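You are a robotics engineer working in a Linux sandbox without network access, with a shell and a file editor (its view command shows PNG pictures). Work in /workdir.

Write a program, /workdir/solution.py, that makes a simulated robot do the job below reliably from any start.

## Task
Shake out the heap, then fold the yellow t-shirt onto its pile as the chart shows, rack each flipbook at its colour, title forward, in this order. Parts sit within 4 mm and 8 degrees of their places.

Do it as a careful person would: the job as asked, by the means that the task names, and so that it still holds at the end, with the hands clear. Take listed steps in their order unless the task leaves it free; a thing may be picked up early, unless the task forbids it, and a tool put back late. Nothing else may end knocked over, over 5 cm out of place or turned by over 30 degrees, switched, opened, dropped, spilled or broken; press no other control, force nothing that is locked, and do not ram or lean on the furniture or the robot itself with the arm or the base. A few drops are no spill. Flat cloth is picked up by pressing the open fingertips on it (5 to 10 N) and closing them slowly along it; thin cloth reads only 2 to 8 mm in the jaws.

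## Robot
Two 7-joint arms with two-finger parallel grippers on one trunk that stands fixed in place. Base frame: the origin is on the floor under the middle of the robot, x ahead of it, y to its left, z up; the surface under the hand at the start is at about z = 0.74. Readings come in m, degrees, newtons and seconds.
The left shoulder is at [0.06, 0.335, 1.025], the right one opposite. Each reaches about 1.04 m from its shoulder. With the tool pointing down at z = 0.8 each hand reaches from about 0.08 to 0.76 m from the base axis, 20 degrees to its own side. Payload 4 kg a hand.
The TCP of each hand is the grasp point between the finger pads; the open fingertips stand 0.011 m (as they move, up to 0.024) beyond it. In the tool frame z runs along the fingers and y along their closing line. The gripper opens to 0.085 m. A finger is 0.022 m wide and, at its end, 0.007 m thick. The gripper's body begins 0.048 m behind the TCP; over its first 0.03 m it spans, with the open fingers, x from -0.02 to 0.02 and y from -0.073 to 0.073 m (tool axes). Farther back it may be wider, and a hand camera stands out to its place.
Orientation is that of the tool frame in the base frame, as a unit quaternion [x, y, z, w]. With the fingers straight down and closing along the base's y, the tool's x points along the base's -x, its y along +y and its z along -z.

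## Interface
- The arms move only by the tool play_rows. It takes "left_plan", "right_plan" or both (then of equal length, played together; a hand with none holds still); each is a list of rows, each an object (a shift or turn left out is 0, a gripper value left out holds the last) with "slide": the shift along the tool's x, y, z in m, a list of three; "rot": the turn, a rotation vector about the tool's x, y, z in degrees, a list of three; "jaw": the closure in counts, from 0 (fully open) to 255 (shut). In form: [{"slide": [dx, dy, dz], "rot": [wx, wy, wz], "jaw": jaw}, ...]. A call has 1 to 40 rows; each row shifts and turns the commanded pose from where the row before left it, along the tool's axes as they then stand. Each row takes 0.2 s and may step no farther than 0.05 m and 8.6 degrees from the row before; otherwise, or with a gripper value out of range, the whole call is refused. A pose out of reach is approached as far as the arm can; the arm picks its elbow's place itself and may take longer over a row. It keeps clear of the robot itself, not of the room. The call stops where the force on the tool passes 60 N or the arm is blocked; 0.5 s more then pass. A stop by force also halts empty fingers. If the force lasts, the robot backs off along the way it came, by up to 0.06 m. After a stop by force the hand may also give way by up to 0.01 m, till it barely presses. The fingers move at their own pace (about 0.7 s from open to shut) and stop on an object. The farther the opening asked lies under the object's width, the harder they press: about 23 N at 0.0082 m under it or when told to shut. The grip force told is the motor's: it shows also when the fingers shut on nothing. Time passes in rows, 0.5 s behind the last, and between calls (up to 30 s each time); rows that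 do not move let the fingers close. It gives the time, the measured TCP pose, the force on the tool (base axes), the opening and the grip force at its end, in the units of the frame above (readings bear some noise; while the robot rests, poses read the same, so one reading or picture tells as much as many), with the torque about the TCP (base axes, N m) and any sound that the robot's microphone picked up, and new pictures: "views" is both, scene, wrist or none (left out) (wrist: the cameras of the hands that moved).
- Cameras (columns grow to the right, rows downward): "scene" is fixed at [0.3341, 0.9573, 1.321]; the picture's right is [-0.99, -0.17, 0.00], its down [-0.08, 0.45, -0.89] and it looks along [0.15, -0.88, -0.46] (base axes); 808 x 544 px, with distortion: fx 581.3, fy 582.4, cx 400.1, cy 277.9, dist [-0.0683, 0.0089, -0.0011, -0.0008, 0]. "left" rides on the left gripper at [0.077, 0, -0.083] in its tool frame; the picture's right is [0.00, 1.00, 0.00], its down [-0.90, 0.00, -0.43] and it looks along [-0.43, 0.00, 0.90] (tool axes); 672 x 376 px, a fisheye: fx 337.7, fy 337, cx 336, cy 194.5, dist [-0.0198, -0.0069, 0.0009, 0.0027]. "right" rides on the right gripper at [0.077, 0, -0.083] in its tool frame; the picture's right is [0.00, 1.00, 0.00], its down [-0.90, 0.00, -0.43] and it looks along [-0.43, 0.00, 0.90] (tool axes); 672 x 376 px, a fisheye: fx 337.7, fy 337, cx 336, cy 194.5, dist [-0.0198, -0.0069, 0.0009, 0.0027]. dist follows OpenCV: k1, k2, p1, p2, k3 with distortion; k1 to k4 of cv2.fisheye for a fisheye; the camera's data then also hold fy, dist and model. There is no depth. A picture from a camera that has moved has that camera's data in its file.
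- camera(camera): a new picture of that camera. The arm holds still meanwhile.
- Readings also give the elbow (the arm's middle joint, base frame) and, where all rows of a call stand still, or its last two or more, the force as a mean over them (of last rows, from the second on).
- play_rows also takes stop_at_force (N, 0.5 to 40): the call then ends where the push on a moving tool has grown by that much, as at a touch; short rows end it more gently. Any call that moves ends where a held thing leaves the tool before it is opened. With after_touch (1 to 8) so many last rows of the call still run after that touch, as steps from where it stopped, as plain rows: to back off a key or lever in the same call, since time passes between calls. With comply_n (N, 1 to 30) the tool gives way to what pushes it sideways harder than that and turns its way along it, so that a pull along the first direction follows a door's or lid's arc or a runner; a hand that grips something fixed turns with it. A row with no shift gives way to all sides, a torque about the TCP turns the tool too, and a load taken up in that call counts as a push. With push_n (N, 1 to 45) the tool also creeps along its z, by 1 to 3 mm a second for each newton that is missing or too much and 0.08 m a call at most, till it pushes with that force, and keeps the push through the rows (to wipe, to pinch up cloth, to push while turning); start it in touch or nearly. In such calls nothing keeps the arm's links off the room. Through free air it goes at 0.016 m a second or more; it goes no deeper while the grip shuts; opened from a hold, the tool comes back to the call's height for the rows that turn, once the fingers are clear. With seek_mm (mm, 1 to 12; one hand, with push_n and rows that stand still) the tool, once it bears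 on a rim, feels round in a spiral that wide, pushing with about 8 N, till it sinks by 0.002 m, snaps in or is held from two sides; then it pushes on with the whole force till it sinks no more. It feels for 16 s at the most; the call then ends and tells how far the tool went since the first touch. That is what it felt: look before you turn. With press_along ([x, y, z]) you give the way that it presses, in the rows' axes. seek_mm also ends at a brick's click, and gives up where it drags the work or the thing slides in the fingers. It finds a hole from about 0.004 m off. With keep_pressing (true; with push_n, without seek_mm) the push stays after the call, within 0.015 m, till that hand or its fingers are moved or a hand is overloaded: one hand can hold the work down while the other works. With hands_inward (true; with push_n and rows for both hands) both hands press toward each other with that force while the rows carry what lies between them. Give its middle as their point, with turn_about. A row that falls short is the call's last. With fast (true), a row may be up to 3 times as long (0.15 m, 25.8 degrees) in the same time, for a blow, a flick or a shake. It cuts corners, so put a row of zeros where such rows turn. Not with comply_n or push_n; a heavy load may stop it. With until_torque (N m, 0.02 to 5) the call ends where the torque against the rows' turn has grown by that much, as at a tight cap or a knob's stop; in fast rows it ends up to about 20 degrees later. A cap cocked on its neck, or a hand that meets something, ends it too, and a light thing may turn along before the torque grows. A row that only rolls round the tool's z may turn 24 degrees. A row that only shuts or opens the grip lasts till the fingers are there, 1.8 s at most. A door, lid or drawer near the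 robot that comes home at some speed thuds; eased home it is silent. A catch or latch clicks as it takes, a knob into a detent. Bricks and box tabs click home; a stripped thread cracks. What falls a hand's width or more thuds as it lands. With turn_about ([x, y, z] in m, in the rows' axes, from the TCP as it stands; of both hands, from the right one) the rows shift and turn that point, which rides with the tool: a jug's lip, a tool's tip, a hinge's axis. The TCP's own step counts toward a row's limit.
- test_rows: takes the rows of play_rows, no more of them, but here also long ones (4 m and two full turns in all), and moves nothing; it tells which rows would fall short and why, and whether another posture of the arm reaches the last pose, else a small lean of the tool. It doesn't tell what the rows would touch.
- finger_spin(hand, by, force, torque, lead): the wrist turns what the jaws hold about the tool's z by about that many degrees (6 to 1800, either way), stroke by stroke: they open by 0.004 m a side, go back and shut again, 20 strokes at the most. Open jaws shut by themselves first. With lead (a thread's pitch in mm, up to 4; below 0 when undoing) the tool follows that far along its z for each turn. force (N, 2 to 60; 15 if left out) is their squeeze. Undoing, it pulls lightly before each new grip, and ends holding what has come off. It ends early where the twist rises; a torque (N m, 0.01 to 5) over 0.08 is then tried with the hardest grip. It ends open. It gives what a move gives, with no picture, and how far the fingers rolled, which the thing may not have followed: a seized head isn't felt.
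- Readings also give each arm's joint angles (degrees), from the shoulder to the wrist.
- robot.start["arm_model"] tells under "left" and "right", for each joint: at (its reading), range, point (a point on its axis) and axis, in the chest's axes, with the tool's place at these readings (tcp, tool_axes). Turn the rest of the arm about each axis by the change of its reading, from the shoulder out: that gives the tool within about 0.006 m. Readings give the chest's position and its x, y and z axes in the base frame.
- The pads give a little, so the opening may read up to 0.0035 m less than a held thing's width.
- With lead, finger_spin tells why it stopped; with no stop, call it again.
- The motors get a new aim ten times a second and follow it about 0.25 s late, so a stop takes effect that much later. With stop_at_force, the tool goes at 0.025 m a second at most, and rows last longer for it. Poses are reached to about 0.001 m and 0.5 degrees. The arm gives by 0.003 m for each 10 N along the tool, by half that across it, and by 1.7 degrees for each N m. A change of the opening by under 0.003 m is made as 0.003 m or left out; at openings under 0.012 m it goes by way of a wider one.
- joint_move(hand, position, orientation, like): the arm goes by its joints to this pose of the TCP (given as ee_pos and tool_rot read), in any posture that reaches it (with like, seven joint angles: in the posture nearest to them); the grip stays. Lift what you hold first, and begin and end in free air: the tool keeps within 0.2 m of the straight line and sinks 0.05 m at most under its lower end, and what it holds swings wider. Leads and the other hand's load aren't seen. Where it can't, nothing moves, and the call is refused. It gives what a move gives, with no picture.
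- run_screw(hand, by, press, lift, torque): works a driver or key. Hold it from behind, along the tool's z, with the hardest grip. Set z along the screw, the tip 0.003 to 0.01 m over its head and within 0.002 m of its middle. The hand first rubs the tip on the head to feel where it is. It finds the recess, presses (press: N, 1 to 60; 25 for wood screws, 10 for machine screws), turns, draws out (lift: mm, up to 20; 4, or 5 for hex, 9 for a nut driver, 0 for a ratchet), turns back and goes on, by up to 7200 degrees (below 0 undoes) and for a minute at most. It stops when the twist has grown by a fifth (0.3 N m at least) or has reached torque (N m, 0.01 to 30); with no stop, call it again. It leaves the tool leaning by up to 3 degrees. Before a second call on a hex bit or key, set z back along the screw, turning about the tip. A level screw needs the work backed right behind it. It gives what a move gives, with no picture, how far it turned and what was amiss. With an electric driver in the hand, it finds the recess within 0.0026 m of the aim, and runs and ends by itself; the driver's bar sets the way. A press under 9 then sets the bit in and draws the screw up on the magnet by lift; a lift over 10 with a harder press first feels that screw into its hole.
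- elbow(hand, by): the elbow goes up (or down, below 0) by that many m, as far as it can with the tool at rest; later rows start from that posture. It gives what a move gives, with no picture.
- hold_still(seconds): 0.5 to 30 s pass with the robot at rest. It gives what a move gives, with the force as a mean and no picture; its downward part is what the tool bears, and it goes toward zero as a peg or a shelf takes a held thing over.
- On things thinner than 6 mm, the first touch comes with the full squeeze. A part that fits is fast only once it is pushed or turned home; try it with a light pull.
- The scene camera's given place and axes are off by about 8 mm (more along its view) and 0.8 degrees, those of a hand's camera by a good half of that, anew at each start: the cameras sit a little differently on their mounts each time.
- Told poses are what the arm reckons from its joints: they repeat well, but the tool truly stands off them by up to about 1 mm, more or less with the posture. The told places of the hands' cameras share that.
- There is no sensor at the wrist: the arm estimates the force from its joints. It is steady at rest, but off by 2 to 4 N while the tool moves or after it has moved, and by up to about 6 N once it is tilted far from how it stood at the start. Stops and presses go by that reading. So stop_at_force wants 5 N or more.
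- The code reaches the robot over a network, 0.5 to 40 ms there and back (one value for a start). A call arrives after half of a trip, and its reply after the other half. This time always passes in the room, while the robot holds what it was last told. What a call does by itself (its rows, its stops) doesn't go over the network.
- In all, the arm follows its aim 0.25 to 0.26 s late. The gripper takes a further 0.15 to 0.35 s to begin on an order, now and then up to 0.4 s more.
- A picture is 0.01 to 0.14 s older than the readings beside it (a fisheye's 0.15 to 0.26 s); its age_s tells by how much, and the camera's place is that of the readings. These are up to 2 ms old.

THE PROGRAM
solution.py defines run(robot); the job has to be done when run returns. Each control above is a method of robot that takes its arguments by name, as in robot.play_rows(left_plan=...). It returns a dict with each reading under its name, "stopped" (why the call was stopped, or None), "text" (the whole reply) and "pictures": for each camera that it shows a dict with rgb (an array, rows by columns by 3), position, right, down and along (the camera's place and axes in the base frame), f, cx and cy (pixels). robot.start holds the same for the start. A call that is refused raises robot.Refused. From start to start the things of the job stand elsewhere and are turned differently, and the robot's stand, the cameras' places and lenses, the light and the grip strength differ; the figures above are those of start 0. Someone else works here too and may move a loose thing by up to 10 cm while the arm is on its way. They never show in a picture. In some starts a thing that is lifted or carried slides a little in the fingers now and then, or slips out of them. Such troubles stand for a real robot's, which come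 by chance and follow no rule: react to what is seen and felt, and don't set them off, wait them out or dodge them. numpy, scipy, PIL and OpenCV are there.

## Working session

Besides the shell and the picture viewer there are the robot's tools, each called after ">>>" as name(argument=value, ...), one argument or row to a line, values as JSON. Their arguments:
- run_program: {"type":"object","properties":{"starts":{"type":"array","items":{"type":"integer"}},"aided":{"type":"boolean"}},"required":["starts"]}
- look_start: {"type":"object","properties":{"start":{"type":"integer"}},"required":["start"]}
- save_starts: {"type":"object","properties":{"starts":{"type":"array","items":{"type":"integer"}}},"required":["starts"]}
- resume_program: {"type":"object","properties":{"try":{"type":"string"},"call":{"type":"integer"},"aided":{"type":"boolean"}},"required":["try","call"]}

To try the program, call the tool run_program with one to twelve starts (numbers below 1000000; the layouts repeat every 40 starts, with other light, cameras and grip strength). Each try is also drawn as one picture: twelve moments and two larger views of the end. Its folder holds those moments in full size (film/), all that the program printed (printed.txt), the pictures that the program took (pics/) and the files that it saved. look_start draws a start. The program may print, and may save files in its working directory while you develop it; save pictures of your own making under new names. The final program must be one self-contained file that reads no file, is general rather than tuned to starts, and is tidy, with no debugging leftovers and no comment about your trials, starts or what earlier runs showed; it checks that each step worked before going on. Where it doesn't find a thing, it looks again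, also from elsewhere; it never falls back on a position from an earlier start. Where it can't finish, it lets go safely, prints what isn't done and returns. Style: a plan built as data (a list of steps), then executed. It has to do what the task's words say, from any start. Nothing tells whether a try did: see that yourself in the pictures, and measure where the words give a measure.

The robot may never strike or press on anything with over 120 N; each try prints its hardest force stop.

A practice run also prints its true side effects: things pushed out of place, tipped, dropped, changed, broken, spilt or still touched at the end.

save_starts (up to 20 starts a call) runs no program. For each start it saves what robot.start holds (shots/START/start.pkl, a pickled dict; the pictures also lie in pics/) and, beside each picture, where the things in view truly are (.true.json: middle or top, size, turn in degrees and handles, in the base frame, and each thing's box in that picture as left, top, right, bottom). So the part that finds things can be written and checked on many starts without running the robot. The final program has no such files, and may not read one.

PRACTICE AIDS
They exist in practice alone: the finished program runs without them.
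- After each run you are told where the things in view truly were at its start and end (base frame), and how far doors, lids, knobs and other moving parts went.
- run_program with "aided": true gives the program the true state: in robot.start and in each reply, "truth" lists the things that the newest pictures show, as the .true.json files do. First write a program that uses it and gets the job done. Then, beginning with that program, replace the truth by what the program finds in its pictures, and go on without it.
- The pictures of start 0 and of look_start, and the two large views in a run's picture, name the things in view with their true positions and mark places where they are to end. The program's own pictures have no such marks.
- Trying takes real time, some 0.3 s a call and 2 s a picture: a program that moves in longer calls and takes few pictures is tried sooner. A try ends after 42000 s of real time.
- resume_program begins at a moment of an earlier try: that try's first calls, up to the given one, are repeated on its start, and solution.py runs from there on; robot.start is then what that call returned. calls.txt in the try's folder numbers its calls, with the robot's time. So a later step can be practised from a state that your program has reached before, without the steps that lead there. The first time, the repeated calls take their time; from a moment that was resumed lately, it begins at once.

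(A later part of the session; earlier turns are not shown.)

```bash
cd /workdir && cat src/parts/70_books.py src/parts/75_fallen.py; cat tmp/body_full.py; cat src/pack.py; cat src/hook.py
```

```text
# ---------------------------------------------------------------- racking the books

BOOK_LEAN = 8           # degrees; lets the camera see the back of a book that was leaning

# The tool's pose on a book, the way to draw the book out, the size between the fingers, and the book's own pose.
Grip = namedtuple("Grip", "place axes out size middle book_axes")


def pocket_of(job, slot):
    """The frame of a pocket and the height of its floor."""
    ahead, left, dot_z = DOTS[slot]
    return job.rack.moved(ahead + DOT_TO_POCKET, left), dot_z - 0.001


def look_at_rack(job):
    """Bring up to date where the rack is and which of its pockets hold their books."""
    for _ in range(2):
        view = look_down(job, "left", job.rack.moved(0.02), 0.37)
        measured = measure_rack(view, job.rack)
        rough = None if measured else spot_rack(view)
        job.rack = measured[0] if measured else rough or job.rack
        if not rough:
            break
    pockets = [pocket_of(job, slot) for slot in range(len(DOTS))]
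    job.filled = [find_book(view, pocket, (0.012, 0.007), colour, floor + BOOK_TALL) is not None
                  for (pocket, floor), colour in zip(pockets, job.colours)]


def find_standing_book(job, slot):
    for ahead, left in ((-0.15, 0.0), (-0.1, 0.0), (-0.15, -0.12), (-0.15, 0.12)):
        view = look_down(job, "left", job.rack.moved(ahead, left), 0.37)
        book = find_book(view, job.rack.moved(-0.16, left), (0.09, 0.09), job.colours[slot], BOARD_TOP + BOOK_TALL)
        if book:
            return book
    raise Trouble("the book is not in its holder")


def over_pocket(job, slot):
    """Where the tool is with a book that hangs over its pocket, clear of the other books."""
    floors = [pocket_of(job, other)[1] for other, filled in enumerate(job.filled) if filled]
    return pocket_of(job, slot)[0].point(0, 0, max([BOARD_TOP + 0.005] + floors) + BOOK_TALL + 0.015 + BOOK_HANGS)


def upright_grip(job, slot, book, foot):
    """The grip on the width of a book that stands at height `foot`."""
    place = book.point(0, 0, foot + BOOK_HANGS)
    tips = [point - FINGER_TIP * UP for point in (place, over_pocket(job, slot))]
    leans = [lean_for("left", tips, heading, BOOK_LEAN) for heading in (book.heading, job.rack.heading)]
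    axes = facing(book.heading, max(leans, key=lambda lean: abs(lean - BOOK_LEAN)))
    return Grip(place, axes, UP, BOOK_WIDE, book.point(0, 0, foot + BOOK_TALL / 2), book.axes)


def has_book(job, size):
    return abs(job.rig.opening("left") - size) < 0.006


def take_book(job, grip):
    """Come down on a book, square to the fingers' closing line, and grip it."""
    rig, (place, axes) = job.rig, grip[:2]
    near = place + 0.04 * unit(UP - axes[2, 1] * axes[:, 1])
    rig.travel("left", at_height(near, max(place[2] + 0.1, TABLE + 0.23)), axes)
    rig.follow({"left": [(near, axes, jaw_for(grip.size + 0.013))] * 2})
    if rig.move({"left": (place, axes)}, stop_at_force=10) and np.linalg.norm(rig.pose("left")[0] - place) > 0.005:
        raise Trouble("the fingers met something beside the book")
    rig.jaws({"left": SHUT})
    if not has_book(job, grip.size):
        raise Trouble("the book is not in the fingers")


def let_book_go(job, size=BOOK_WIDE):
    job.rig.jaws({"left": jaw_for(size + 0.008)})
    job.rig.follow({"left": [job.rig.shifted("left", 0.07 * UP), (*job.rig.shifted("left", 0.08 * UP), OPEN)]})


def seat_book(job, pocket, floor, pivot):
    """See how the book hangs from `pivot`, in the tool's frame, and lower it upright into a pocket.

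    Where it meets the rim, it is tried again a little to each side."""
    rig = job.rig
    for ahead, left in ((0, 0), (0, 1.7), (0, -1.7), (2.5, 0), (-2.5, 0), (0, 3.5), (0, -3.5)):
        rig.settle()
        place, axes = rig.pose("left")
        foot, swing = held_book(rig.look("left"), place + axes @ pivot, axes)
        axes = facing(pocket.heading, -swing)
        seat = pocket.point(ahead / 1000, left / 1000, floor) - axes @ (pivot + foot)
        hover = seat + (POCKET_DEPTH + 0.007) * UP
        above = at_height(seat, max(rig.pose("left")[0][2], hover[2]))
        rig.follow({"left": [(above, axes), (hover, axes), (hover, axes)]}, step=0.03)
        for force in (10, 14):
            rig.move({"left": (seat - 0.003 * UP, axes)}, stop_at_force=force)
            height = rig.pose("left")[0][2] - seat[2]
            print("short", ahead, left, height)
            if not 0.004 < height < POCKET_DEPTH - 0.004:
                break
        if height < 0.01:
            return
        rig.move({"left": rig.shifted("left", (POCKET_DEPTH + 0.015 - height) * UP)})
    raise Trouble("the book would not go into its pocket")


def carry_book(job, slot, grip):
    """Take a book by its width and put it into its pocket or, failing that, back."""
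    rig, (place, axes) = job.rig, grip[:2]
    (pocket, floor), over = pocket_of(job, slot), over_pocket(job, slot)
    pivot = axes.T @ (grip.middle + (BOOK_HANGS - BOOK_TALL / 2) * grip.book_axes[:, 2] - place)
    drawn, upright = place + 0.025 * grip.out, pocket.axes @ grip.book_axes.T @ axes
    lifted = at_height(drawn, max(over[2], place[2] + 0.12))
    way = [(drawn, axes), (lifted, axes), (over - upright @ pivot, upright)]
    take_book(job, grip)
    try:
        rig.follow({"left": way}, step=0.03)
        seat_book(job, pocket, floor, pivot)
    except Trouble:
        if has_book(job, BOOK_WIDE) and rig.state["left_gripper_force"] > 10:
            rig.follow({"left": way[::-1]}, step=0.03)
            rig.move({"left": (place, axes)}, stop_at_force=12)
            let_book_go(job)
        raise
    let_book_go(job)


def rack_book(job, slot):
    look_at_rack(job)
    if slot in job.astray:
        rack_fallen_book(job, slot)
    elif not job.filled[slot]:
        job.astray.add(slot)
        carry_book(job, slot, upright_grip(job, slot, find_standing_book(job, slot), BOARD_TOP))
    job.astray.discard(slot)


def check_rack(job):
    look_at_rack(job)
    if not all(job.filled):
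        job.astray.update(slot for slot, filled in enumerate(job.filled) if not filled)
        raise Trouble(f"{job.filled.count(False)} of the pockets lack their books")
# ---------------------------------------------------------------- racking a book that has fallen

OVER_BOOKS = TABLE + 0.27


def locate_book(job, slot, others):
    """A book's middle and axes, as seen from all round the rack and then from all round the book."""
    middle, views = job.rack.point(-0.05), []
    for reach, scale in ((0.25, 1.3), (0.06, 1.0)):
        stations = SEARCH_STATIONS * (scale, scale, scale, 1)
        views += views_round(job, "left", at_height(middle, TABLE + 0.05), stations)
        score, middle, axes = fit_book(job, slot, others, views, middle, reach)
    if score < 0.00005:
        raise Trouble("the book is not to be seen")
    return middle, axes


def other_books(job, slot):
    """The frames and top heights of the other books that stand in pockets and holders."""
    view, books = look_down(job, "left", job.rack.moved(-0.15), 0.37), []
    for other in set(range(len(DOTS))) - {slot}:
        book, foot = pocket_of(job, other)
        if not job.filled[other]:
            book = find_book(view, job.rack.moved(-0.16), (0.09, 0.09), job.colours[other], BOARD_TOP + BOOK_TALL)
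            foot = BOARD_TOP
        if book:
            books.append((book, foot + BOOK_TALL))
    return books


def hand_spots(opening):
    """Points all over the fingers, the gripper's body and its camera, in the tool's frame."""
    inner = opening / 2
    boxes = (((-0.011, 0.011), (inner, inner + 0.008), (-0.02, 0.019)),
             ((-0.018, 0.018), (inner, inner + 0.03), (-0.048, -0.02)),
             ((-0.02, 0.02), (0, 0.073), (-0.078, -0.048)),
             ((-0.045, 0.045), (0, 0.05), (-0.3, -0.078)),
             ((0.045, 0.098), (0, 0.063), (-0.11, -0.07)))
    half = np.concatenate([grid(*(np.linspace(low, high, 2 + int((high - low) / 0.012)) for low, high in box))
                           for box in boxes])
    return np.concatenate([half, half * (1, -1, 1)])


def is_free(job, books, spots, place, axes):
    """Whether the left hand can come down to a pose, clear of the table, the rack and these books."""
    if not (reaches("left", place, axes) and reaches("left", at_height(place, OVER_BOOKS), axes)):
        return False
    points = place + spots @ axes.T
    return np.all(points[:, 2] > rack_height(job.rack, points) + 0.001) and not inside_books(books, points).any()


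def free_grips(job, books, middle, book_axes):
    """The free grips near a book's top, best first, each with whether it can go straight to the pocket."""
    back, left, up = book_axes.T
    out, options = unit(UP + 3 * max(up[2] - 0.5, 0.0) * up), []
    pad = grid(np.linspace(-0.01, 0.01, 8), 0.0, np.linspace(-0.018, 0.018, 13))
    for size, closing, across in ((BOOK_WIDE, left, back), (BOOK_THICK, back, left)):
        spots = hand_spots(size + 0.013)
        for lean, side in itertools.product(range(-88, 89, 8), (1, -1)):
            fingers = np.sin(np.radians(lean)) * across - np.cos(np.radians(lean)) * up
            axes = np.array([np.cross(side * closing, fingers), side * closing, fingers]).T
            steep = np.degrees(np.arccos(np.clip(-fingers[2], -1, 1)))
            if steep > 52:
                continue
            for shift in grid((0, 0.004, -0.004, 0.007, -0.007), (0, 0.015, 0.03), np.arange(0, 0.025, 0.003)):
                place = middle + (BOOK_HANGS - BOOK_TALL / 2 - shift[1]) * up - axes @ (shift * (1, 0, 1))
                overlap = np.all(np.abs((place + pad @ axes.T - middle) @ book_axes) < BOOK_SIZE / 2, 1).mean()
                direct = size == BOOK_WIDE and side < 0 and -8 <= lean <= 32 and not shift[1]
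                cost = 1.6 * abs(lean - BOOK_LEAN) + steep + 150 * abs(closing[2]) + np.abs(shift) @ (2000, 1000, 1000)
                if overlap > 0.13:
                    grip = Grip(place, axes, out, size, middle, book_axes)
                    options.append((cost - 100 * direct - 50 * overlap, spots, direct, grip))
    for _, spots, direct, grip in sorted(options, key=lambda option: option[0]):
        if is_free(job, books, spots, *grip[:2]):
            yield grip, direct


def place_to_stand(job, books, grip):
    """Where on the free table a book in this grip can be stood up: its frame and the tool's pose; or None."""
    spots = hand_spots(grip.size + 0.013)
    offset, axes = grip.book_axes.T @ (grip.place - grip.middle), grip.book_axes.T @ grip.axes
    for by, ahead in itertools.product(sorted(range(-120, 121, 15), key=abs), (0.0, -0.1, 0.1, -0.18, 0.2)):
        stand = job.rack.moved(ahead, -0.24, by)
        pose = stand.point(0, 0, TABLE + BOOK_TALL / 2) + stand.axes @ offset, stand.axes @ axes
        from_above = stand.point(0, 0, TABLE + BOOK_HANGS), facing(stand.heading, 15)
        if is_free(job, books, spots, *pose) and is_free(job, books, spots, *from_above):
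            return stand, pose
    return None


def stand_book(job, slot, grip, stand, pose):
    """Take a book up, stand it on the table and return its frame as it is seen there."""
    rig, (place, axes) = job.rig, pose
    drawn = grip.place + 0.025 * grip.out
    take_book(job, grip)
    rig.follow({"left": [(drawn, grip.axes), (at_height(drawn, OVER_BOOKS), grip.axes)]}, step=0.03)
    rig.travel("left", at_height(place, OVER_BOOKS), axes)
    rig.follow({"left": [(place + 0.015 * UP, axes)] * 2})
    rig.move({"left": (place - 0.01 * UP, axes)}, stop_at_force=7)
    let_book_go(job, grip.size)
    view = look_down(job, "left", Frame(stand.origin), 0.37)
    book = find_book(view, stand, (0.02, 0.02), job.colours[slot], TABLE + BOOK_TALL)
    if book is None:
        raise Trouble("the book does not stand where it was put")
    return book


def rack_fallen_book(job, slot):
    """Find a book in whatever pose and rack it, standing it on the table first where the grip calls for that."""
    books, over = other_books(job, slot), over_pocket(job, slot)
    middle, book_axes = locate_book(job, slot, books)
    pocket, floor = pocket_of(job, slot)
    if np.linalg.norm(middle - pocket.point(0, 0, floor + BOOK_TALL / 2)) < 0.006 and job.filled[slot]:
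        return
    for grip, direct in free_grips(job, books, middle, book_axes):
        if direct and reaches("left", over, pocket.axes @ book_axes.T @ grip.axes):
            print("direct", grip)
            return carry_book(job, slot, grip)
        standing = place_to_stand(job, books, grip)
        if standing:
            print("stand", grip, standing[0].origin, standing[0].heading, standing[1])
            return carry_book(job, slot, upright_grip(job, slot, stand_book(job, slot, grip, *standing), TABLE))
    raise Trouble("the fingers cannot get at the book where it lies")
def run(robot):
    if '/runs/' not in os.getcwd(): return main.run(robot)
    install(); watch(75); job = Job(robot)
    try: log('UNDONE', execute(job, stepped(PLAN)))
    except Exception: log(traceback.format_exc())
"""solution.py = main + hook embedded + a dev run body (argv[1] file)"""
import sys
m=open('/workdir/src/main.py').read(); h=open('/workdir/src/hook.py').read(); body=open(sys.argv[1]).read()
open('/workdir/solution.py','w').write(f'''import sys, types, os
def module(name, source):
    made = sys.modules[name] = types.ModuleType(name); exec(compile(source, name + '.py', 'exec'), made.__dict__)
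module('main', {m!r})
module('hook', {h!r})
from hook import *
{body}''')
"""dev logging around main"""
import sys, os, time, builtins, json, pickle, traceback
if 'main' not in sys.modules: sys.path.insert(0, '/workdir/src')
import numpy as np, cv2
np.set_printoptions(precision=4, suppress=True, linewidth=200)
import main
from main import *
_log = None
def log(*a):
    global _log
    if _log is None: _log = open('log.txt', 'a')
    builtins.print(*a, file=_log, flush=True)
def start_no(): return int(os.getcwd().split('start')[-1].split('_')[0])
def run_no(): return int(os.path.basename(os.getcwd()).split('_')[0])
N = [0]
def install():
    main.print = log
    inner = main.Rig.call
    def call(self, control, **kw):
        t = time.time(); f = sys._getframe(1); names = []
        while f and len(names) < 5:
            if f.f_code.co_filename.endswith(('main.py', 'solution.py')): names.append(f.f_code.co_name)
            f = f.f_back
        try: out = inner(self, control, **kw)
        except main.Trouble as e:
            log('   REFUSED', control, '<'.join(names), str(e)[:300]); raise
        N[0] += 1
        extra = {k: v for k, v in out.items() if not k.startswith(('left_', 'right_', 'chest', 'left j', 'right j')) and k not in ('text', 'truth', 'pictures', 'time', 'stopped', 'taken')}
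        log(N[0], control, kw.get('camera', ''), '<'.join(names), 't %.1f' % self.state['time'], 'real %.0f' % (time.time() - t), out.get('stopped') or '', extra or '')
        for h in main.HANDS:
            if h + '_plan' in kw or kw.get('hand') == h:
                log('      ', h[0], self.pose(h)[0], 'F', self.state[h + '_ft_force'], 'op', self.state[h + '_opening'], self.state[h + '_gripper_force'], 'q', np.round(self.state[h + '_joint angles']).astype(int).tolist())
        if control == 'camera':
            for t_ in out.get('truth') or []:
                if t_['name'] == 'yellow t-shirt': log('       TRUTH', {k: v for k, v in t_.items() if k not in ('name', 'box')})
        return out
    main.Rig.call = call
def load(path, mount=None):
    d = json.load(open(path[:-4] + '.json')); d['rgb'] = cv2.imread(path)[:, :, ::-1].copy()
    return main.View(d, np.zeros(6) if mount is None else mount)
def truth(s):
    T = []
    for c in ('scene', 'left', 'right'):
        try: d = json.load(open(f'/workdir/shots/{s % 40}/pics/000_{c}.true.json'))
        except OSError: continue
        T += [t for t in d['things'] if not any(u['centre'] == t['centre'] for u in T)]
    return T
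def show(path, ims, cols, flip=True):
    ims = [np.clip(i * (255 if i.dtype == bool else 1), 0, 255).astype(np.uint8) for i in ims]
    if flip: ims = [i[::-1, ::-1] for i in ims]
    import cam; cam.save(path, [np.ascontiguousarray(i) for i in ims], cols)
class TimeUp(Exception): pass
def watch(limit_min, scene=('pinch', 'carry', 'release')):
    """scene pictures after cloth moves, overlays of every shape, and a wall-clock limit"""
    t0 = time.time(); K = [0]
    def wrap_(name):
        f = getattr(main, name)
        def g(job, *a, **k):
            if time.time() - t0 > 60 * limit_min: main.PATIENCE = 0
            try: return f(job, *a, **k)
            finally:
                who = sys._getframe(1).f_code.co_name
                if who != 'shake':
                    rgb = job.rig.call('camera', camera='scene')['pictures']['scene']['rgb']
                    cv2.imwrite('s%03d_%s_%s.jpg' % (N[0], who, name), rgb[:, :, ::-1])
        setattr(main, name, g)
    for n in scene: wrap_(n)
    ys = main.yellow_shapes
    def shapes(views, patch):
        out = ys(views, patch)
        im = views[-1].sample(patch.points)[0].copy()
        for sh in out:
            l = patch.frame.local(sh.outline)
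            im[np.round((l[:, 0] - patch.ahead[0]) / patch.pitch).astype(int), np.round((l[:, 1] - patch.left[0]) / patch.pitch).astype(int)] = (0, 0, 255)
        im = np.clip(im, 0, 255).astype(np.uint8)[::-1, ::-1, ::-1].copy()
        cv2.putText(im, '%d@%d' % (start_no(), N[0]), (3, 14), 0, 0.5, (0, 0, 255), 1)
        cv2.imwrite('o%03d.png' % N[0], im)
        pickle.dump(([dict(v.__dict__) for v in views], (patch.frame.origin, patch.frame.heading, patch.ahead[-1], patch.left[-1], patch.z, patch.pitch)), open('v%03d.pkl' % N[0], 'wb'))
        return out
    main.yellow_shapes = shapes
def save_job(job):
    pickle.dump(dict({k: v for k, v in job.__dict__.items() if k != 'rig'}, mounts=job.rig.mounts), open('job%03d.pkl' % N[0], 'wb'))
def load_job(job, path):
    d = pickle.load(open(path, 'rb')); job.rig.mounts.update(d.pop('mounts')); job.__dict__.update(d)
def stepped(plan):
    def w(st):
        def f(job):
            log('STEP', st.name, N[0]); save_job(job); st.action(job)
            if st.name.startswith(('pat', 'turn the')): job.rig.call('camera', camera='scene')
        return st._replace(action=f)
    return [w(s) for s in plan]
def reshape(path):
    vs, (o, h, a, l, z, p) = pickle.load(open(path, 'rb')); views = []
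    for d in vs: v = main.View.__new__(main.View); v.__dict__.update(d); views.append(v)
    return views, main.Patch(main.Frame(o, h), a, l, z, p)
```

```bash
cd /workdir && cat src/parts/40_findrack.py src/parts/45_findfallen.py; cat tmp/t30.py; cat tmp/t6.py; ls runs/026_start48 | head -80; cat runs/026_start48/log.txt | head -60
```

```text
# ---------------------------------------------------------------- finding the rack and the books

def shades(colours):
    """Colours as brightness (at half weight) and two opponent tints, all logarithmic."""
    red, green, blue = np.moveaxis(np.log(np.asarray(colours, np.float32) + 16.0), -1, 0)
    return np.stack([(red + green + blue) / 6.0, red - green, (red + green) / 2.0 - blue], -1)


def disc(radius):
    span = np.arange(-int(radius) - 1, int(radius) + 2)
    return np.clip(radius + 0.5 - np.hypot(span[:, None], span[None, :]), 0, 1).astype(np.float32)


def dot_contrast(view, patch):
    """How much a dot-sized disc at each point differs from the plain wood to both sides of it."""
    colours, seen = view.sample(patch.points)
    kernel = disc(DOT_RADIUS / patch.pitch)
    mean = cv2.filter2D(shades(colours), -1, kernel / kernel.sum())
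    gap = round(2.6 * DOT_RADIUS / patch.pitch)
    before, after = np.roll(mean, gap, 1), np.roll(mean, -gap, 1)
    contrast = np.linalg.norm(mean - (before + after) / 2, axis=-1) - np.linalg.norm(before - after, axis=-1)
    wooden = np.minimum(before[..., 2], after[..., 2]) > 0.05
    return np.maximum(contrast, 0.0) * (seen & wooden)


def spot_rack(view):
    """The rack's frame, roughly, from its pattern of six dots; None if the view does not show it."""
    best, pitch = (0.0, None), 0.002
    for heading in range(-30, 31, 5):
        frame = Frame(view.place, heading)
        patches = [Patch(frame, 0.36, 0.6, z, pitch) for z in DOTS[::2, 2]]
        maps = [ndimage.maximum_filter(dot_contrast(view, patch), 3) for patch in patches]
        scores = np.sort([np.roll(maps[i // 2], -np.round(dot[:2] / pitch).astype(int), (0, 1))
                          for i, dot in enumerate(DOTS)], 0)
        score = scores[:3].mean(0) * (scores[0] > 0.02)
        if score.max() > best[0]:
            cell = np.unravel_index(score.argmax(), score.shape)
            best = (score.max(), Frame(patches[0].point(*cell), heading))
    return best[1] if best[0] > 0.15 else None


def measure_dots(view, rack):
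    """The places, by their numbers, and the colours (None where one is hidden) of the rack's dots."""
    places, colours = {}, [None] * len(DOTS)
    for i, dot in enumerate(DOTS):
        patch = Patch(rack.moved(*dot[:2]), 0.014, 0.032, dot[2], 0.0004)
        near = np.hypot(patch.ahead[:, None], patch.left[None, :]) < 0.009
        contrast = dot_contrast(view, patch) * near
        if contrast.max() < 0.12:
            continue
        row, column = np.unravel_index(contrast.argmax(), contrast.shape)
        patch = Patch(Frame(patch.point(row, column), rack.heading), 0.0085, 0.012, dot[2], 0.0004)
        sample = view.sample(patch.points)[0]
        radius = np.hypot(patch.ahead[:, None], patch.left[None, :])
        colour, wood = np.median(sample[radius < 0.003], 0), np.median(sample[:, [0, -1]], (0, 1))
        inside = (sample - wood) @ (colour - wood) > 0.5 * np.sum((colour - wood) ** 2)
        inside = ndimage.binary_opening(inside & (radius < 0.0085), disc(10) > 0.5)
        if 0.7 < inside.sum() * patch.pitch ** 2 / (np.pi * DOT_RADIUS ** 2) < 1.3:
            places[i], colours[i] = patch.point(*ndimage.center_of_mass(inside)), colour
    return places, colours


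def calibrate_by_dots(views, rack):
    """Fit the views' common mount so that they all show the rack in one place, and return that place."""
    mount = views[0].mount
    seen = [(view, DOTS[i], view.pixels(place)) for view in views for i, place in measure_dots(view, rack)[0].items()]

    def misses(scaled):
        mount[:] = scaled[:6] * MOUNT_ERROR
        frame = rack.moved(*scaled[6:] * (0.01, 0.01, 3.0))
        return np.concatenate([scaled, *(2 * (view.pixels(frame.point(*dot)) - pixel) for view, dot, pixel in seen)])

    scaled = least_squares(misses, np.zeros(9), loss="soft_l1").x
    print("dots", len(seen), np.sqrt(np.mean(misses(scaled)[9:] ** 2)) / 2, mount)
    mount[:] = scaled[:6] * MOUNT_ERROR
    return rack.moved(*scaled[6:] * (0.01, 0.01, 3.0))


def measure_rack(view, rack):
    """The rack's exact frame and its dots' colours, or None."""
    places, colours = measure_dots(view, rack)
    if len(places) < 4:
        return None
    model, found = DOTS[list(places)], np.array(list(places.values()))[:, :2]

    def misses(pose):
        return (Frame(pose, pose[2]).point(*model.T)[:, :2] - found).ravel()

    fit = least_squares(misses, [*rack.origin[:2], rack.heading], loss="cauchy", f_scale=0.0007,
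                        x_scale=[0.001, 0.001, 1.0])
    return (Frame(fit.x, fit.x[2]), colours) if np.median(np.abs(fit.fun)) < 0.0015 else None


def book_face_score(view, patch, colour):
    """How well an even, sharply bounded face of a book's colour and cross-section fits at each point."""
    sample, seen = view.sample(patch.points)
    shade = shades(sample)
    thick, wide = round(BOOK_THICK / patch.pitch / 2), round(BOOK_WIDE / patch.pitch / 2)
    rim = round(0.002 / patch.pitch)
    inner = (2 * (wide - rim) + 1, 2 * (thick - rim) + 1)
    mean = cv2.blur(shade, inner)
    unevenness = np.sum(cv2.blur(shade ** 2, inner) - mean ** 2, -1)
    edges = []
    for axis, half, strip in ((0, thick, (inner[0], rim | 1)), (1, wide, (rim | 1, inner[1]))):
        band = cv2.blur(shade, strip)
        step = np.linalg.norm(np.roll(band, rim, axis) - np.roll(band, -rim, axis), axis=-1)
        edges += [np.log(np.roll(step, side * half, axis) + 0.02) for side in (1, -1)]
    mismatch = np.sum((mean - shades(colour)) ** 2, -1) / 0.45 ** 2
    visible = cv2.blur(seen.astype(np.float32), inner) > 0.5
    return np.exp(np.mean(edges, 0) - mismatch) / (1.0 + unevenness / 0.08 ** 2) * visible


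def find_book(view, around, reach, colour, top):
    """The frame of the top face, at height `top`, of the upright book of this colour; or None."""
    found = around
    for span, pitch, turns in ((reach, 0.001, range(-12, 13, 4)), ((0.002, 0.002), 0.0004, np.arange(-3, 3.1, 0.75))):
        fits = []
        for by in turns:
            patch = Patch(found.moved(0, 0, by), span[0] + 0.012, span[1] + 0.034, top, pitch)
            within = (np.abs(patch.ahead[:, None]) <= span[0]) & (np.abs(patch.left[None, :]) <= span[1])
            score = book_face_score(view, patch, colour) * within
            cell = np.unravel_index(score.argmax(), score.shape)
            fits.append((score[cell], Frame(patch.point(*cell), patch.frame.heading)))
        best, found = max(fits, key=lambda fit: fit[0])
    return found if best > 0.13 else None


def held_book(view, place, axes):
    """The middle of a held book's foot, in the tool's frame, and how far the book is swung toward the camera."""
    half = BOOK_WIDE / 2 - 0.0002
    sides = [[(up, side * half) for up in np.linspace(0.003, 0.05, 16)] for side in (1, -1)]
    ups, acrosses = np.moveaxis(sides + [[(0.0, y) for y in np.linspace(-0.025, 0.025, 16)]], -1, 0)
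    outward = 0.0006 * np.array([(0, 1, 0), (0, -1, 0), (1, 0, 0)])[:, None, :]

    def scores(swing, length, aside):
        sin, cos, down = np.sin(np.radians(swing)), np.cos(np.radians(swing)), length - ups
        rim = np.stack([down * sin + BOOK_THICK / 2 * cos, aside + acrosses, down * cos - BOOK_THICK / 2 * sin], -1)
        outer, inner, within = (shades(view.sample((place + (rim + by * outward) @ axes.T).reshape(-1, 48, 3))[0])
                                for by in (1, -1, -4))
        steps = np.linalg.norm(outer - inner, axis=-1).reshape(rim.shape[:-1]).mean(-1)
        unlikely = np.log(1.0 + within.var(1).sum(-1) / 0.2 ** 2) + ((length.ravel() - BOOK_HANGS) / 0.025) ** 2
        return np.log(steps + 0.02).mean(-1) - unlikely

    best = vec(-10.0, BOOK_HANGS, 0.0)
    for pitches, counts in (((0.5, 0.002, 0.001), (60, 7, 2)), ((0.15, 0.0005, 0.0002), (8, 8, 4))):
        tried = best + grid(*(pitch * np.arange(-count, count + 1) for pitch, count in zip(pitches, counts)))
        score = scores(*tried.T[..., None, None])
        best = tried[score.argmax()]
    swing, length, aside = best
    print("held", best, score.max())
    return turn("y", swing) @ vec(0.0, aside, length), swing
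# ---------------------------------------------------------------- finding a book that has fallen

# How a book comes to rest: the means and the spreads of its middle's height, its heading, pitch and roll.
LIKELY_POSES = np.array([((0.07, 0, 0, 0), (0.015, 12, 20, 8)), ((0.06, 0, 30, 0), (0.02, 12, 30, 8)),
                         ((0.015, 0, 90, 0), (0.01, 180, 8, 8)), ((0.015, 0, -90, 0), (0.01, 180, 8, 8)),
                         ((0.038, 0, 0, 100), (0.006, 15, 8, 10)), ((0.038, 0, 0, -100), (0.006, 15, 8, 10)),
                         ((0.045, 0, 0, 0), (0.02, 180, 180, 180))])


def rack_height(rack, points):
    """The height of the rack's tiers, or else of the table, under each point."""
    ahead, left = np.moveaxis(rack.local(points), -1, 0)
    tier = np.floor((ahead - DOTS[0, 0] + 0.012) / TIER_DEEP)
    inside = (tier >= 0) & (tier < 3) & (np.abs(left) < RACK_HALF)
    return np.where(inside, DOTS[0, 2] + POCKET_DEPTH + TIER_HIGH * tier, TABLE)


def inside_books(books, points):
    """Which points lie in one of these upright books, each given as its frame and the height of its top."""
    inside = np.zeros(points.shape[:-1], bool)
    for book, top in books:
        inside |= np.all(np.abs(book.local(points)) < BOOK_SIZE[:2] / 2 + 0.001, -1) & (points[..., 2] < top)
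    return inside


def book_skin(pitch):
    """Spots on a book (x to its back, y to its left, z to its top): places, area vectors, and which are white."""
    steps = [np.linspace(-length / 2, length / 2, 2 * round(length / pitch) + 1)[1::2] for length in BOOK_SIZE]
    places, areas = [], []
    for axis, side in itertools.product(range(3), (1, -1)):
        face = grid(*steps[:axis], side * BOOK_SIZE[axis] / 2, *steps[axis + 1:])
        places.append(face)
        areas += [side * np.eye(3)[axis] * BOOK_SIZE.prod() / BOOK_SIZE[axis] / len(face)] * len(face)
    places, areas = np.concatenate(places), np.array(areas)
    label = (areas[:, 0] < 0) & (np.abs(places[:, 1]) < 0.0235) & (np.abs(places[:, 2] - 0.0115) < 0.036)
    pages = (areas[:, 0] == 0) & (places[:, 2] < 0.04)
    return places, areas, label | pages


def book_evidence(job, slot, view, patch):
    """How much each point of a patch speaks for a coloured and for a white part of a pocket's book."""
    sample, seen = view.sample(patch.points)
    dots = shades(job.colours)
    black = dots[dots[:, 0].argmin()]
    shade, wanted = shades(sample) - black, dots[slot] - black
    if wanted.any():
        tint = (shade[..., 1] + 1j * shade[..., 2]) / (wanted[1] + 1j * wanted[2])
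        off = np.maximum(np.abs(np.angle(tint)) / 0.42, 1.12 / np.maximum(np.abs(tint), 0.1))
    else:
        off = np.maximum(np.linalg.norm(shade[..., 1:], axis=-1) / 0.35, np.exp(4 * (shade[..., 0] - 0.04)))
        seen &= job.rack.local(patch.points)[..., 0] > TABLE_EDGE
    own = 1 / (1 + off ** 8)
    white = np.exp(-np.sum((shade[..., 1:] - (0.0, 0.05)) ** 2, -1) / 0.12 ** 2) * np.clip(8 * shade[..., 0] - 1, 0, 1)
    evidence = np.stack([1.25 * own - 0.2, 0.6 * white - 0.6 * own - 0.15], -1) * seen[..., None] - 0.05
    return evidence.astype(np.float32)


def fit_book(job, slot, others, views, around, reach):
    """The score, middle and axes of the book's pose near a point that explains the views best."""
    patch = Patch(Frame(around), 1.4 * reach + 0.17, 1.4 * reach + 0.17, TABLE, 0.001)
    maps = [book_evidence(job, slot, view, patch).swapaxes(0, 1) for view in views]
    random = np.random.default_rng(0)

    def evidence(points, eye, picture, blur):
        flat = eye[:2] + (points[..., :2] - eye[:2]) * ((eye[2] - TABLE) / (eye[2] - points[..., 2:]))
        cells = ((flat - patch.points[0, 0, :2]) / patch.pitch).astype(np.float32)
        return cv2.remap(cv2.blur(picture, (blur, blur)), cells, None, cv2.INTER_LINEAR)

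    def scores(middles, turns, spread):
        places, areas, white = book_skin(0.0025 + 0.006 * spread)
        matrices = turns.as_matrix()
        points = middles[:, None] + places @ matrices.transpose(0, 2, 1)
        sunk = np.maximum(TABLE - points[..., 2].min(1), 0.0)
        afloat = np.maximum((points[:, ::5, 2] - rack_height(job.rack, points[:, ::5])).min(1) - 0.025, 0.0)
        clash = inside_books(others, np.stack([middles, middles + 0.04 * matrices[..., 2]])).any(0)
        total = 0.0001 * matrices[:, 2, 2] - 0.05 * (sunk + afloat) - 0.002 * clash
        for view, picture in zip(views, maps):
            sights = np.einsum("nij,ni->nj", matrices, view.place - middles)
            shown = np.maximum(sights @ areas.T, 0.0) / np.linalg.norm(sights, axis=1, keepdims=True)
            found = evidence(points, view.place, picture, 2 * round(5 * spread) + 1)
            total += np.sum(shown * np.where(white, found[..., 1], found[..., 0]), 1) / len(views)
        return total

    spots = at_height(around, TABLE) + random.uniform((-reach, -reach, 0.005), (reach, reach, 0.11), (1000, 200, 3))
    votes = sum(evidence(spots, view.place, picture.clip(0), 55)[..., 0].clip(0) ** 0.5
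                for view, picture in zip(views, maps))
    middles = spots.reshape(-1, 3)[random.choice(np.argsort(-votes.ravel())[:int(300 / reach ** 2)], 21000)]
    middles += random.normal(0, 0.01, middles.shape)
    guesses = random.normal(*np.moveaxis(random.choice(LIKELY_POSES, len(middles)), 1, 0))
    middles[:, 2] = TABLE + guesses[:, 0]
    turns = Rotation.from_euler("ZYX", guesses[:, 1:] + (job.rack.heading, 0, 0), degrees=True)
    flips = Rotation.from_rotvec(np.pi * np.vstack([np.eye(3), np.zeros((21, 3))]))
    kept = np.argsort(-scores(middles, turns, 1.0))[:200]
    for spread in np.geomspace(1.0, 0.05, 28):
        parents, child = np.repeat(kept, len(flips)), np.tile(np.arange(len(flips)), len(kept))
        jolt = spread * random.normal(size=(len(child), 6)) * (child > 3)[:, None]
        middles = middles[parents] + 0.005 * jolt[:, :3]
        turns = turns[parents] * flips[child] * Rotation.from_rotvec(0.15 * jolt[:, 3:])
        score = scores(middles, turns, spread).reshape(len(kept), -1)
        kept = np.arange(len(kept)) * len(flips) + score.argmax(1)
        kept = kept[np.argsort(-score.max(1))[:max(6, int(0.86 * len(kept)))]]
    print("fit", score.max(), middles[kept[0]], turns[kept[0]].as_euler("ZYX", degrees=True))
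    return score.max(), middles[kept[0]], turns[kept[0]].as_matrix()
import sys,glob; sys.path.insert(0,'/workdir/src')
from hook import *
ims=[]
for s in (48,59):
    views,P=reshape('/workdir/runs/026_start%d/v052.pkl'%s)
    for v in views:
        c,seen=v.sample(P.points); c=c*(0.55+0.45*seen[...,None])
        ims.append(cv2.resize(c[100:260,130:290],(320,320),interpolation=cv2.INTER_CUBIC))
        t=tint_of(cv2.GaussianBlur(v.sample(P.points)[0],(0,0),0.7))
        ims.append(cv2.resize(np.repeat(t[100:260,130:290,None],3,2)*200,(320,320)))
show('/workdir/tmp/m.png',ims,4)
import sys; sys.path.insert(0,'/workdir/src')
from dry import *
class Refused(Exception): pass
class Fake:
    Refused = Refused
    def __init__(s):
        s.P={h:(vec(0.45,0.3*SIDE[h],1.05),facing(0)) for h in HANDS}; s.t=0; s.start=s.out(); s.warn=[]; s.gap={}
    def out(s):
        o={'time':s.t}
        for h in HANDS:
            o[h+'_ee_pos']=s.P[h][0].tolist(); o[h+'_tool_rot']=Rotation.from_matrix(s.P[h][1]).as_quat().tolist(); o[h+'_opening']=0.003; o[h+'_ft_force']=[0,0,0]
        return o
    def check(s,h):
        q=elbow_up(h,*s.P[h]); st=stretch(h,*s.P[h])
        if not 0.25<st<0.73 or abs(q[5])>115 or abs(q[6])>172 or abs(q[0])>100:
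            f=sys._getframe(1); n=[]
            while f:
                if f.f_code.co_filename.endswith('main.py'): n.append(f.f_code.co_name)
                f=f.f_back
            w=(h,'<'.join(n[2:5]))
            if w not in [x[0] for x in s.warn]: s.warn.append((w,round(st,3),np.round(q).astype(int).tolist()))
    def clear(s):
        pts={}
        for h in HANDS:
            p,a=s.P[h]; w=p-WRIST_TO_TCP*a[:,2]; q=elbow_up(h,p,a); e=SHOULDER[h]+UPPER_ARM*(turn('z',-SIDE[h]*q[0])@turn('y',q[1]))[:,2]
            t=np.linspace(0,1,12)[:,None]; g=p-0.085*a[:,2]
            P=[np.c_[SHOULDER[h]+t*(e-SHOULDER[h]),[0.047]*12],np.c_[e+t*(w-e),[0.045]*12],np.c_[w+t*(g-w),[0.042]*12],np.c_[p+a@CAMERA_PLACE-0.01*a[:,2]+(2*t-1)*0.05*a[:,1],[0.018]*12]]
            pts[h]=np.vstack(P)
        A,B=pts['left'],pts['right']; d=(np.linalg.norm(A[:,None,:3]-B[None,:,:3],axis=2)-A[:,None,3]-B[None,:,3]).min()
        f=sys._getframe(1); n=[]
        while f:
            if f.f_code.co_filename.endswith('main.py'): n.append(f.f_code.co_name)
            f=f.f_back
        s.gap[n[-1]]=min(s.gap.get(n[-1],9),round(float(d),3))
    def play_rows(s,**k):
        for i in range(max(len(k.get(h+'_plan',[])) for h in HANDS)):
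          s.clear()
          for h in HANDS:
            for r in k.get(h+'_plan',[])[i:i+1]:
                p,a=s.P[h]; sl=np.array(r.get('slide',[0,0,0])); ro=np.array(r.get('rot',[0,0,0]))
                m=3 if k.get('fast') else 1
                assert np.linalg.norm(sl)<=0.05*m and np.linalg.norm(ro)<=8.6*m
                s.P[h]=(p+a@sl,a@Rotation.from_rotvec(np.radians(ro)).as_matrix()); s.check(h)
        s.t+=0.5+0.2*max(len(k.get(h+'_plan',[])) for h in HANDS); return s.out()
    def joint_move(s,hand,position,orientation,like):
        s.P[hand]=(np.array(position),Rotation.from_quat(orientation).as_matrix()); s.check(hand); s.t+=2.5; return s.out()
    def hold_still(s,seconds): s.t+=seconds; return s.out()
main.Rig.look=lambda self,h: load('shots/0/pics/000_left.png')
G=[]
main.print=lambda *a: G.append([g and (round(g[0]),g[1]) for g in a[1]]) if a[0]=='side grips' else None
piles={20:(0.62,-0.51),31:(0.583,-0.498),19:(0.534,-0.508),34:(0.4365,-0.594),15:(0.597,-0.458),9:(0.4,-0.549)}
for s in map(int,sys.argv[1:]) if sys.argv[1:] else range(40):
    T={t['name']:t for t in truth(s)}; k=vec(*T['sales rack board']['centre'])
    G.clear(); R=Fake(); job=Job(R); job.rack=Frame(k+vec(0.076,0,0))
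    job.pile=Frame(vec(*T['shirt pile board']['centre']),T['shirt pile board']['yaw']+90) if 'shirt pile board' in T else Frame(vec(*piles.get(s,k[:2]+vec(0,-0.72))))
    job.last_seen=vec(*T['yellow t-shirt']['centre']); job.work=work_frame(job); fake(job,ORDER)
    try:
        for st in PLAN[2:11]: name=st.name; st.action(job)
        print(s,'ok',list(R.gap.values()),G,[w[0] for w in R.warn])
    except Trouble as e: print(s,name,e,list(R.gap.values()),G)
calls.txt
film
film.png
job000.pkl
job022.pkl
job046.pkl
job159.pkl
job161.pkl
job163.pkl
job165.pkl
job180.pkl
job195.pkl
job210.pkl
job225.pkl
job240.pkl
job255.pkl
job258.pkl
log.txt
o025.png
o043.png
o046.png
o052.png
o065.png
o081.png
o097.png
o107.png
o120.png
o136.png
o152.png
pics
printed.txt
s058_shake_and_drag_pinch.jpg
s060_shake_and_drag_carry.jpg
s063_shake_and_drag_carry.jpg
s071_shake_out_pinch.jpg
s073_shake_and_lay_carry.jpg
s076_shake_and_lay_carry.jpg
s079_shake_out_release.jpg
s087_shake_out_pinch.jpg
s089_shake_and_lay_carry.jpg
s092_shake_and_lay_carry.jpg
s095_shake_out_release.jpg
s100_shake_out_release.jpg
s113_shake_and_drag_pinch.jpg
s115_shake_and_drag_carry.jpg
s118_shake_and_drag_carry.jpg
s126_shake_out_pinch.jpg
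s128_shake_and_lay_carry.jpg
s131_shake_and_lay_carry.jpg
s134_shake_out_release.jpg
s142_shake_out_pinch.jpg
s144_shake_and_lay_carry.jpg
s147_shake_and_lay_carry.jpg
s150_shake_out_release.jpg
s155_shake_out_release.jpg
sift.npy
solution.py
v025.pkl
v043.pkl
v046.pkl
v052.pkl
v065.pkl
v081.pkl
v097.pkl
v107.pkl
v120.pkl
v136.pkl
v152.pkl
STEP find the rack 0
1 joint_move  travel<look_down<overviews<survey_rack<execute t 8.5 real 20  
       l [0.4959 0.3094 1.1517] F [-0.6, -0.4, 1.6] op 0.085 0.1 q [-6, -1, -10, 93, 2, 62, -4]
2 hold_still  settle<look_down<overviews<survey_rack<execute t 9.5 real 3  
3 camera left look<look_down<overviews<survey_rack<execute t 9.5 real 2  
       TRUTH {'centre': [0.772, -0.416, 0.774], 'corners': [[0.669, -0.432, 0.742], [0.881, -0.484, 0.745], [0.879, -0.394, 0.753], [0.712, -0.322, 0.749]], 'top_z': 0.86, 'own_corners': [[0.836, -0.391, 0.742], [0.784, -0.411, 0.741], [0.711, -0.339, 0.741], [0.858, -0.47, 0.745]], 'lies_open': 0.21, 'neck': [0.685, -0.445, 0.742]}
4 joint_move  travel<park<survey_rack<execute<run t 19.5 real 22  
       r [ 0.4962 -0.4731  1.0642] F [-1.9, -0.2, -0.7] op 0.085 0.0 q [-20, 11, 2, 93, -6, 63, 24]
5 joint_move  travel<calibrate_over<survey_rack<execute<run t 26.7 real 18  
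       l [0.4566 0.3565 0.9583] F [-1.1, 0.1, 2.7] op 0.085 0.1 q [-37, 28, -2, 106, -43, 72, 125]
6 hold_still  settle<calibrate_over<survey_rack<execute<run t 27.7 real 3  
7 camera left look<calibrate_over<survey_rack<execute<run t 27.7 real 2  
       TRUTH {'centre': [0.772, -0.416, 0.774], 'corners': [[0.669, -0.432, 0.742], [0.881, -0.484, 0.745], [0.879, -0.394, 0.753], [0.712, -0.322, 0.749]], 'top_z': 0.86, 'own_corners': [[0.836, -0.391, 0.742], [0.784, -0.411, 0.741], [0.711, -0.339, 0.741], [0.858, -0.47, 0.745]], 'lies_open': 0.21, 'neck': [0.685, -0.445, 0.742]}
8 joint_move  travel<calibrate_over<survey_rack<execute<run t 30.9 real 8  
       l [0.4558 0.309  0.9355] F [-1.4, 0.4, 0.9] op 0.085 0.0 q [-19, 16, 1, 121, -44, 46, 78]
9 hold_still  settle<calibrate_over<survey_rack<execute<run t 31.9 real 2  
10 camera left look<calibrate_over<survey_rack<execute<run t 31.9 real 2  
       TRUTH {'centre': [0.772, -0.416, 0.774], 'corners': [[0.669, -0.432, 0.742], [0.881, -0.484, 0.745], [0.879, -0.394, 0.753], [0.712, -0.322, 0.749]], 'top_z': 0.86, 'own_corners': [[0.836, -0.391, 0.742], [0.784, -0.411, 0.741], [0.711, -0.339, 0.741], [0.858, -0.47, 0.745]], 'lies_open': 0.21, 'neck': [0.685, -0.445, 0.742]}
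11 joint_move  travel<calibrate_over<survey_rack<execute<run t 37.8 real 13  
       l [0.4343 0.2559 1.0021] F [0.1, 0.6, 0.2] op 0.085 0.0 q [15, -2, -2, 123, 12, 35, -25]
12 hold_still  settle<calibrate_over<survey_rack<execute<run t 38.8 real 3  
13 camera left look<calibrate_over<survey_rack<execute<run t 38.8 real 1  
       TRUTH {'centre': [0.772, -0.416, 0.774], 'corners': [[0.669, -0.432, 0.742], [0.881, -0.484, 0.745], [0.879, -0.394, 0.753], [0.712, -0.322, 0.749]], 'top_z': 0.86, 'own_corners': [[0.836, -0.391, 0.742], [0.784, -0.411, 0.741], [0.711, -0.339, 0.741], [0.858, -0.47, 0.745]], 'lies_open': 0.21, 'neck': [0.685, -0.445, 0.742]}
14 joint_move  travel<calibrate_over<survey_rack<execute<run t 42.0 real 7  
       l [0.4746 0.2095 0.9402] F [-0.5, 2.1, -0.9] op 0.085 0.0 q [35, 26, 2, 100, 27, 63, -74]
15 hold_still  settle<calibrate_over<survey_rack<execute<run t 43.0 real 2  
16 camera left look<calibrate_over<survey_rack<execute<run t 43.0 real 2  
       TRUTH {'centre': [0.772, -0.416, 0.774], 'corners': [[0.669, -0.432, 0.742], [0.881, -0.484, 0.745], [0.879, -0.394, 0.753], [0.712, -0.322, 0.749]], 'top_z': 0.86, 'own_corners': [[0.836, -0.391, 0.742], [0.784, -0.411, 0.741], [0.711, -0.339, 0.741], [0.858, -0.47, 0.745]], 'lies_open': 0.21, 'neck': [0.685, -0.445, 0.742]}
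17 joint_move  travel<calibrate_over<survey_rack<execute<run t 46.3 real 8  
       l [0.4562 0.1569 0.9583] F [1.0, 0.2, -0.9] op 0.085 0.1 q [49, 39, 2, 86, 35, 86, -126]
18 hold_still  settle<calibrate_over<survey_rack<execute<run t 47.3 real 2  
19 camera left look<calibrate_over<survey_rack<execute<run t 47.3 real 2  
       TRUTH {'centre': [0.772, -0.416, 0.774], 'corners': [[0.669, -0.432, 0.742], [0.881, -0.484, 0.745], [0.879, -0.394, 0.753], [0.712, -0.322, 0.749]], 'top_z': 0.86, 'own_corners': [[0.836, -0.391, 0.742], [0.784, -0.411, 0.741], [0.711, -0.339, 0.741], [0.858, -0.47, 0.745]], 'lies_open': 0.21, 'neck': [0.685, -0.445, 0.742]}
left mount [ 0.0004  0.0032 -0.0004  0.0084  0.0047  0.0005]
20 joint_move  travel<look_down<survey_rack<execute<run t 54.9 real 17  
       l [0.4546 0.2568 0.9724] F [-1.0, -1.3, -0.6] op 0.085 0.0 q [13, 3, -3, 124, 15, 28, -27]
21 hold_still  settle<look_down<survey_rack<execute<run t 55.9 real 3  
22 camera left look<look_down<survey_rack<execute<run t 55.9 real 1  
       TRUTH {'centre': [0.772, -0.416, 0.774], 'corners': [[0.669, -0.432, 0.742], [0.881, -0.484, 0.745], [0.879, -0.394, 0.753], [0.712, -0.322, 0.749]], 'top_z': 0.86, 'own_corners': [[0.836, -0.391, 0.742], [0.784, -0.411, 0.741], [0.711, -0.339, 0.741], [0.858, -0.47, 0.745]], 'lies_open': 0.21, 'neck': [0.685, -0.445, 0.742]}
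STEP find the pile 22
23 joint_move  travel<look_down<overviews<survey_pile<execute t 61.0 real 11  
       r [ 0.4961 -0.3096  1.1527] F [-0.1, -0.3, -2.3] op 0.085 0.0 q [-4, -1, -8, 93, 1, 63, -4]
24 hold_still  settle<look_down<overviews<survey_pile<execute t 62.0 real 3  
25 camera right look<look_down<overviews<survey_pile<execute t 62.0 real 2  
       TRUTH {'centre': [0.772, -0.416, 0.774], 'corners': [[0.669, -0.432, 0.742], [0.881, -0.484, 0.745], [0.879, -0.394, 0.753], [0.712, -0.322, 0.749]], 'top_z': 0.86, 'own_corners': [[0.836, -0.391, 0.742], [0.784, -0.411, 0.741], [0.711, -0.339, 0.741], [0.858, -0.47, 0.745]], 'lies_open': 0.21, 'neck': [0.685, -0.445, 0.742]}
26 joint_move  travel<calibrate_over<survey_pile<execute<run t 69.2 real 17  
       r [ 0.4604 -0.3307  0.9439] F [-4.4, -0.3, -0.4] op 0.085 0.0 q [33, 29, 2, 109, 46, 68, -126]
27 hold_still  settle<calibrate_over<survey_pile<execute<run t 70.3 real 3  
28 camera right look<calibrate_over<survey_pile<execute<run t 70.3 real 2  
       TRUTH {'centre': [0.772, -0.416, 0.774], 'corners': [[0.669, -0.432, 0.742], [0.881, -0.484, 0.745], [0.879, -0.394, 0.753], [0.712, -0.322, 0.749]], 'top_z': 0.86, 'own_corners': [[0.836, -0.391, 0.742], [0.784, -0.411, 0.741], [0.711, -0.339, 0.741], [0.858, -0.47, 0.745]], 'lies_open': 0.21, 'neck': [0.685, -0.445, 0.742]}
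29 joint_move  travel<calibrate_over<survey_pile<execute<run t 73.5 real 7  
       r [ 0.461  -0.3785  0.9209] F [-1.6, 0.2, -0.3] op 0.085 0.0 q [15, 17, 1, 122, 46, 40, -76]
30 hold_still  settle<calibrate_over<survey_pile<execute<run t 74.5 real 2  
31 camera right look<calibrate_over<survey_pile<execute<run t 74.5 real 2  
       TRUTH {'centre': [0.772, -0.416, 0.774], 'corners': [[0.669, -0.432, 0.742], [0.881, -0.484, 0.745], [0.879, -0.394, 0.753], [0.712, -0.322, 0.749]], 'top_z': 0.86, 'own_corners': [[0.836, -0.391, 0.742], [0.784, -0.411, 0.741], [0.711, -0.339, 0.741], [0.858, -0.47, 0.745]], 'lies_open': 0.21, 'neck': [0.685, -0.445, 0.742]}
32 joint_move  travel<calibrate_over<survey_pile<execute<run t 80.8 real 14  
       r [ 0.4395 -0.4308  0.9882] F [-1.2, 0.0, -0.1] op 0.085 0.1 q [-21, 1, 2, 123, -18, 33, 36]
33 hold_still  settle<calibrate_over<survey_pile<execute<run t 81.8 real 3  
34 camera right look<calibrate_over<survey_pile<execute<run t 81.8 real 1  
       TRUTH {'centre': [0.772, -0.416, 0.774], 'corners': [[0.669, -0.432, 0.742], [0.881, -0.484, 0.745], [0.879, -0.394, 0.753], [0.712, -0.322, 0.749]], 'top_z': 0.86, 'own_corners': [[0.836, -0.391, 0.742], [0.784, -0.411, 0.741], [0.711, -0.339, 0.741], [0.858, -0.47, 0.745]], 'lies_open': 0.21, 'neck': [0.685, -0.445, 0.742]}
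```

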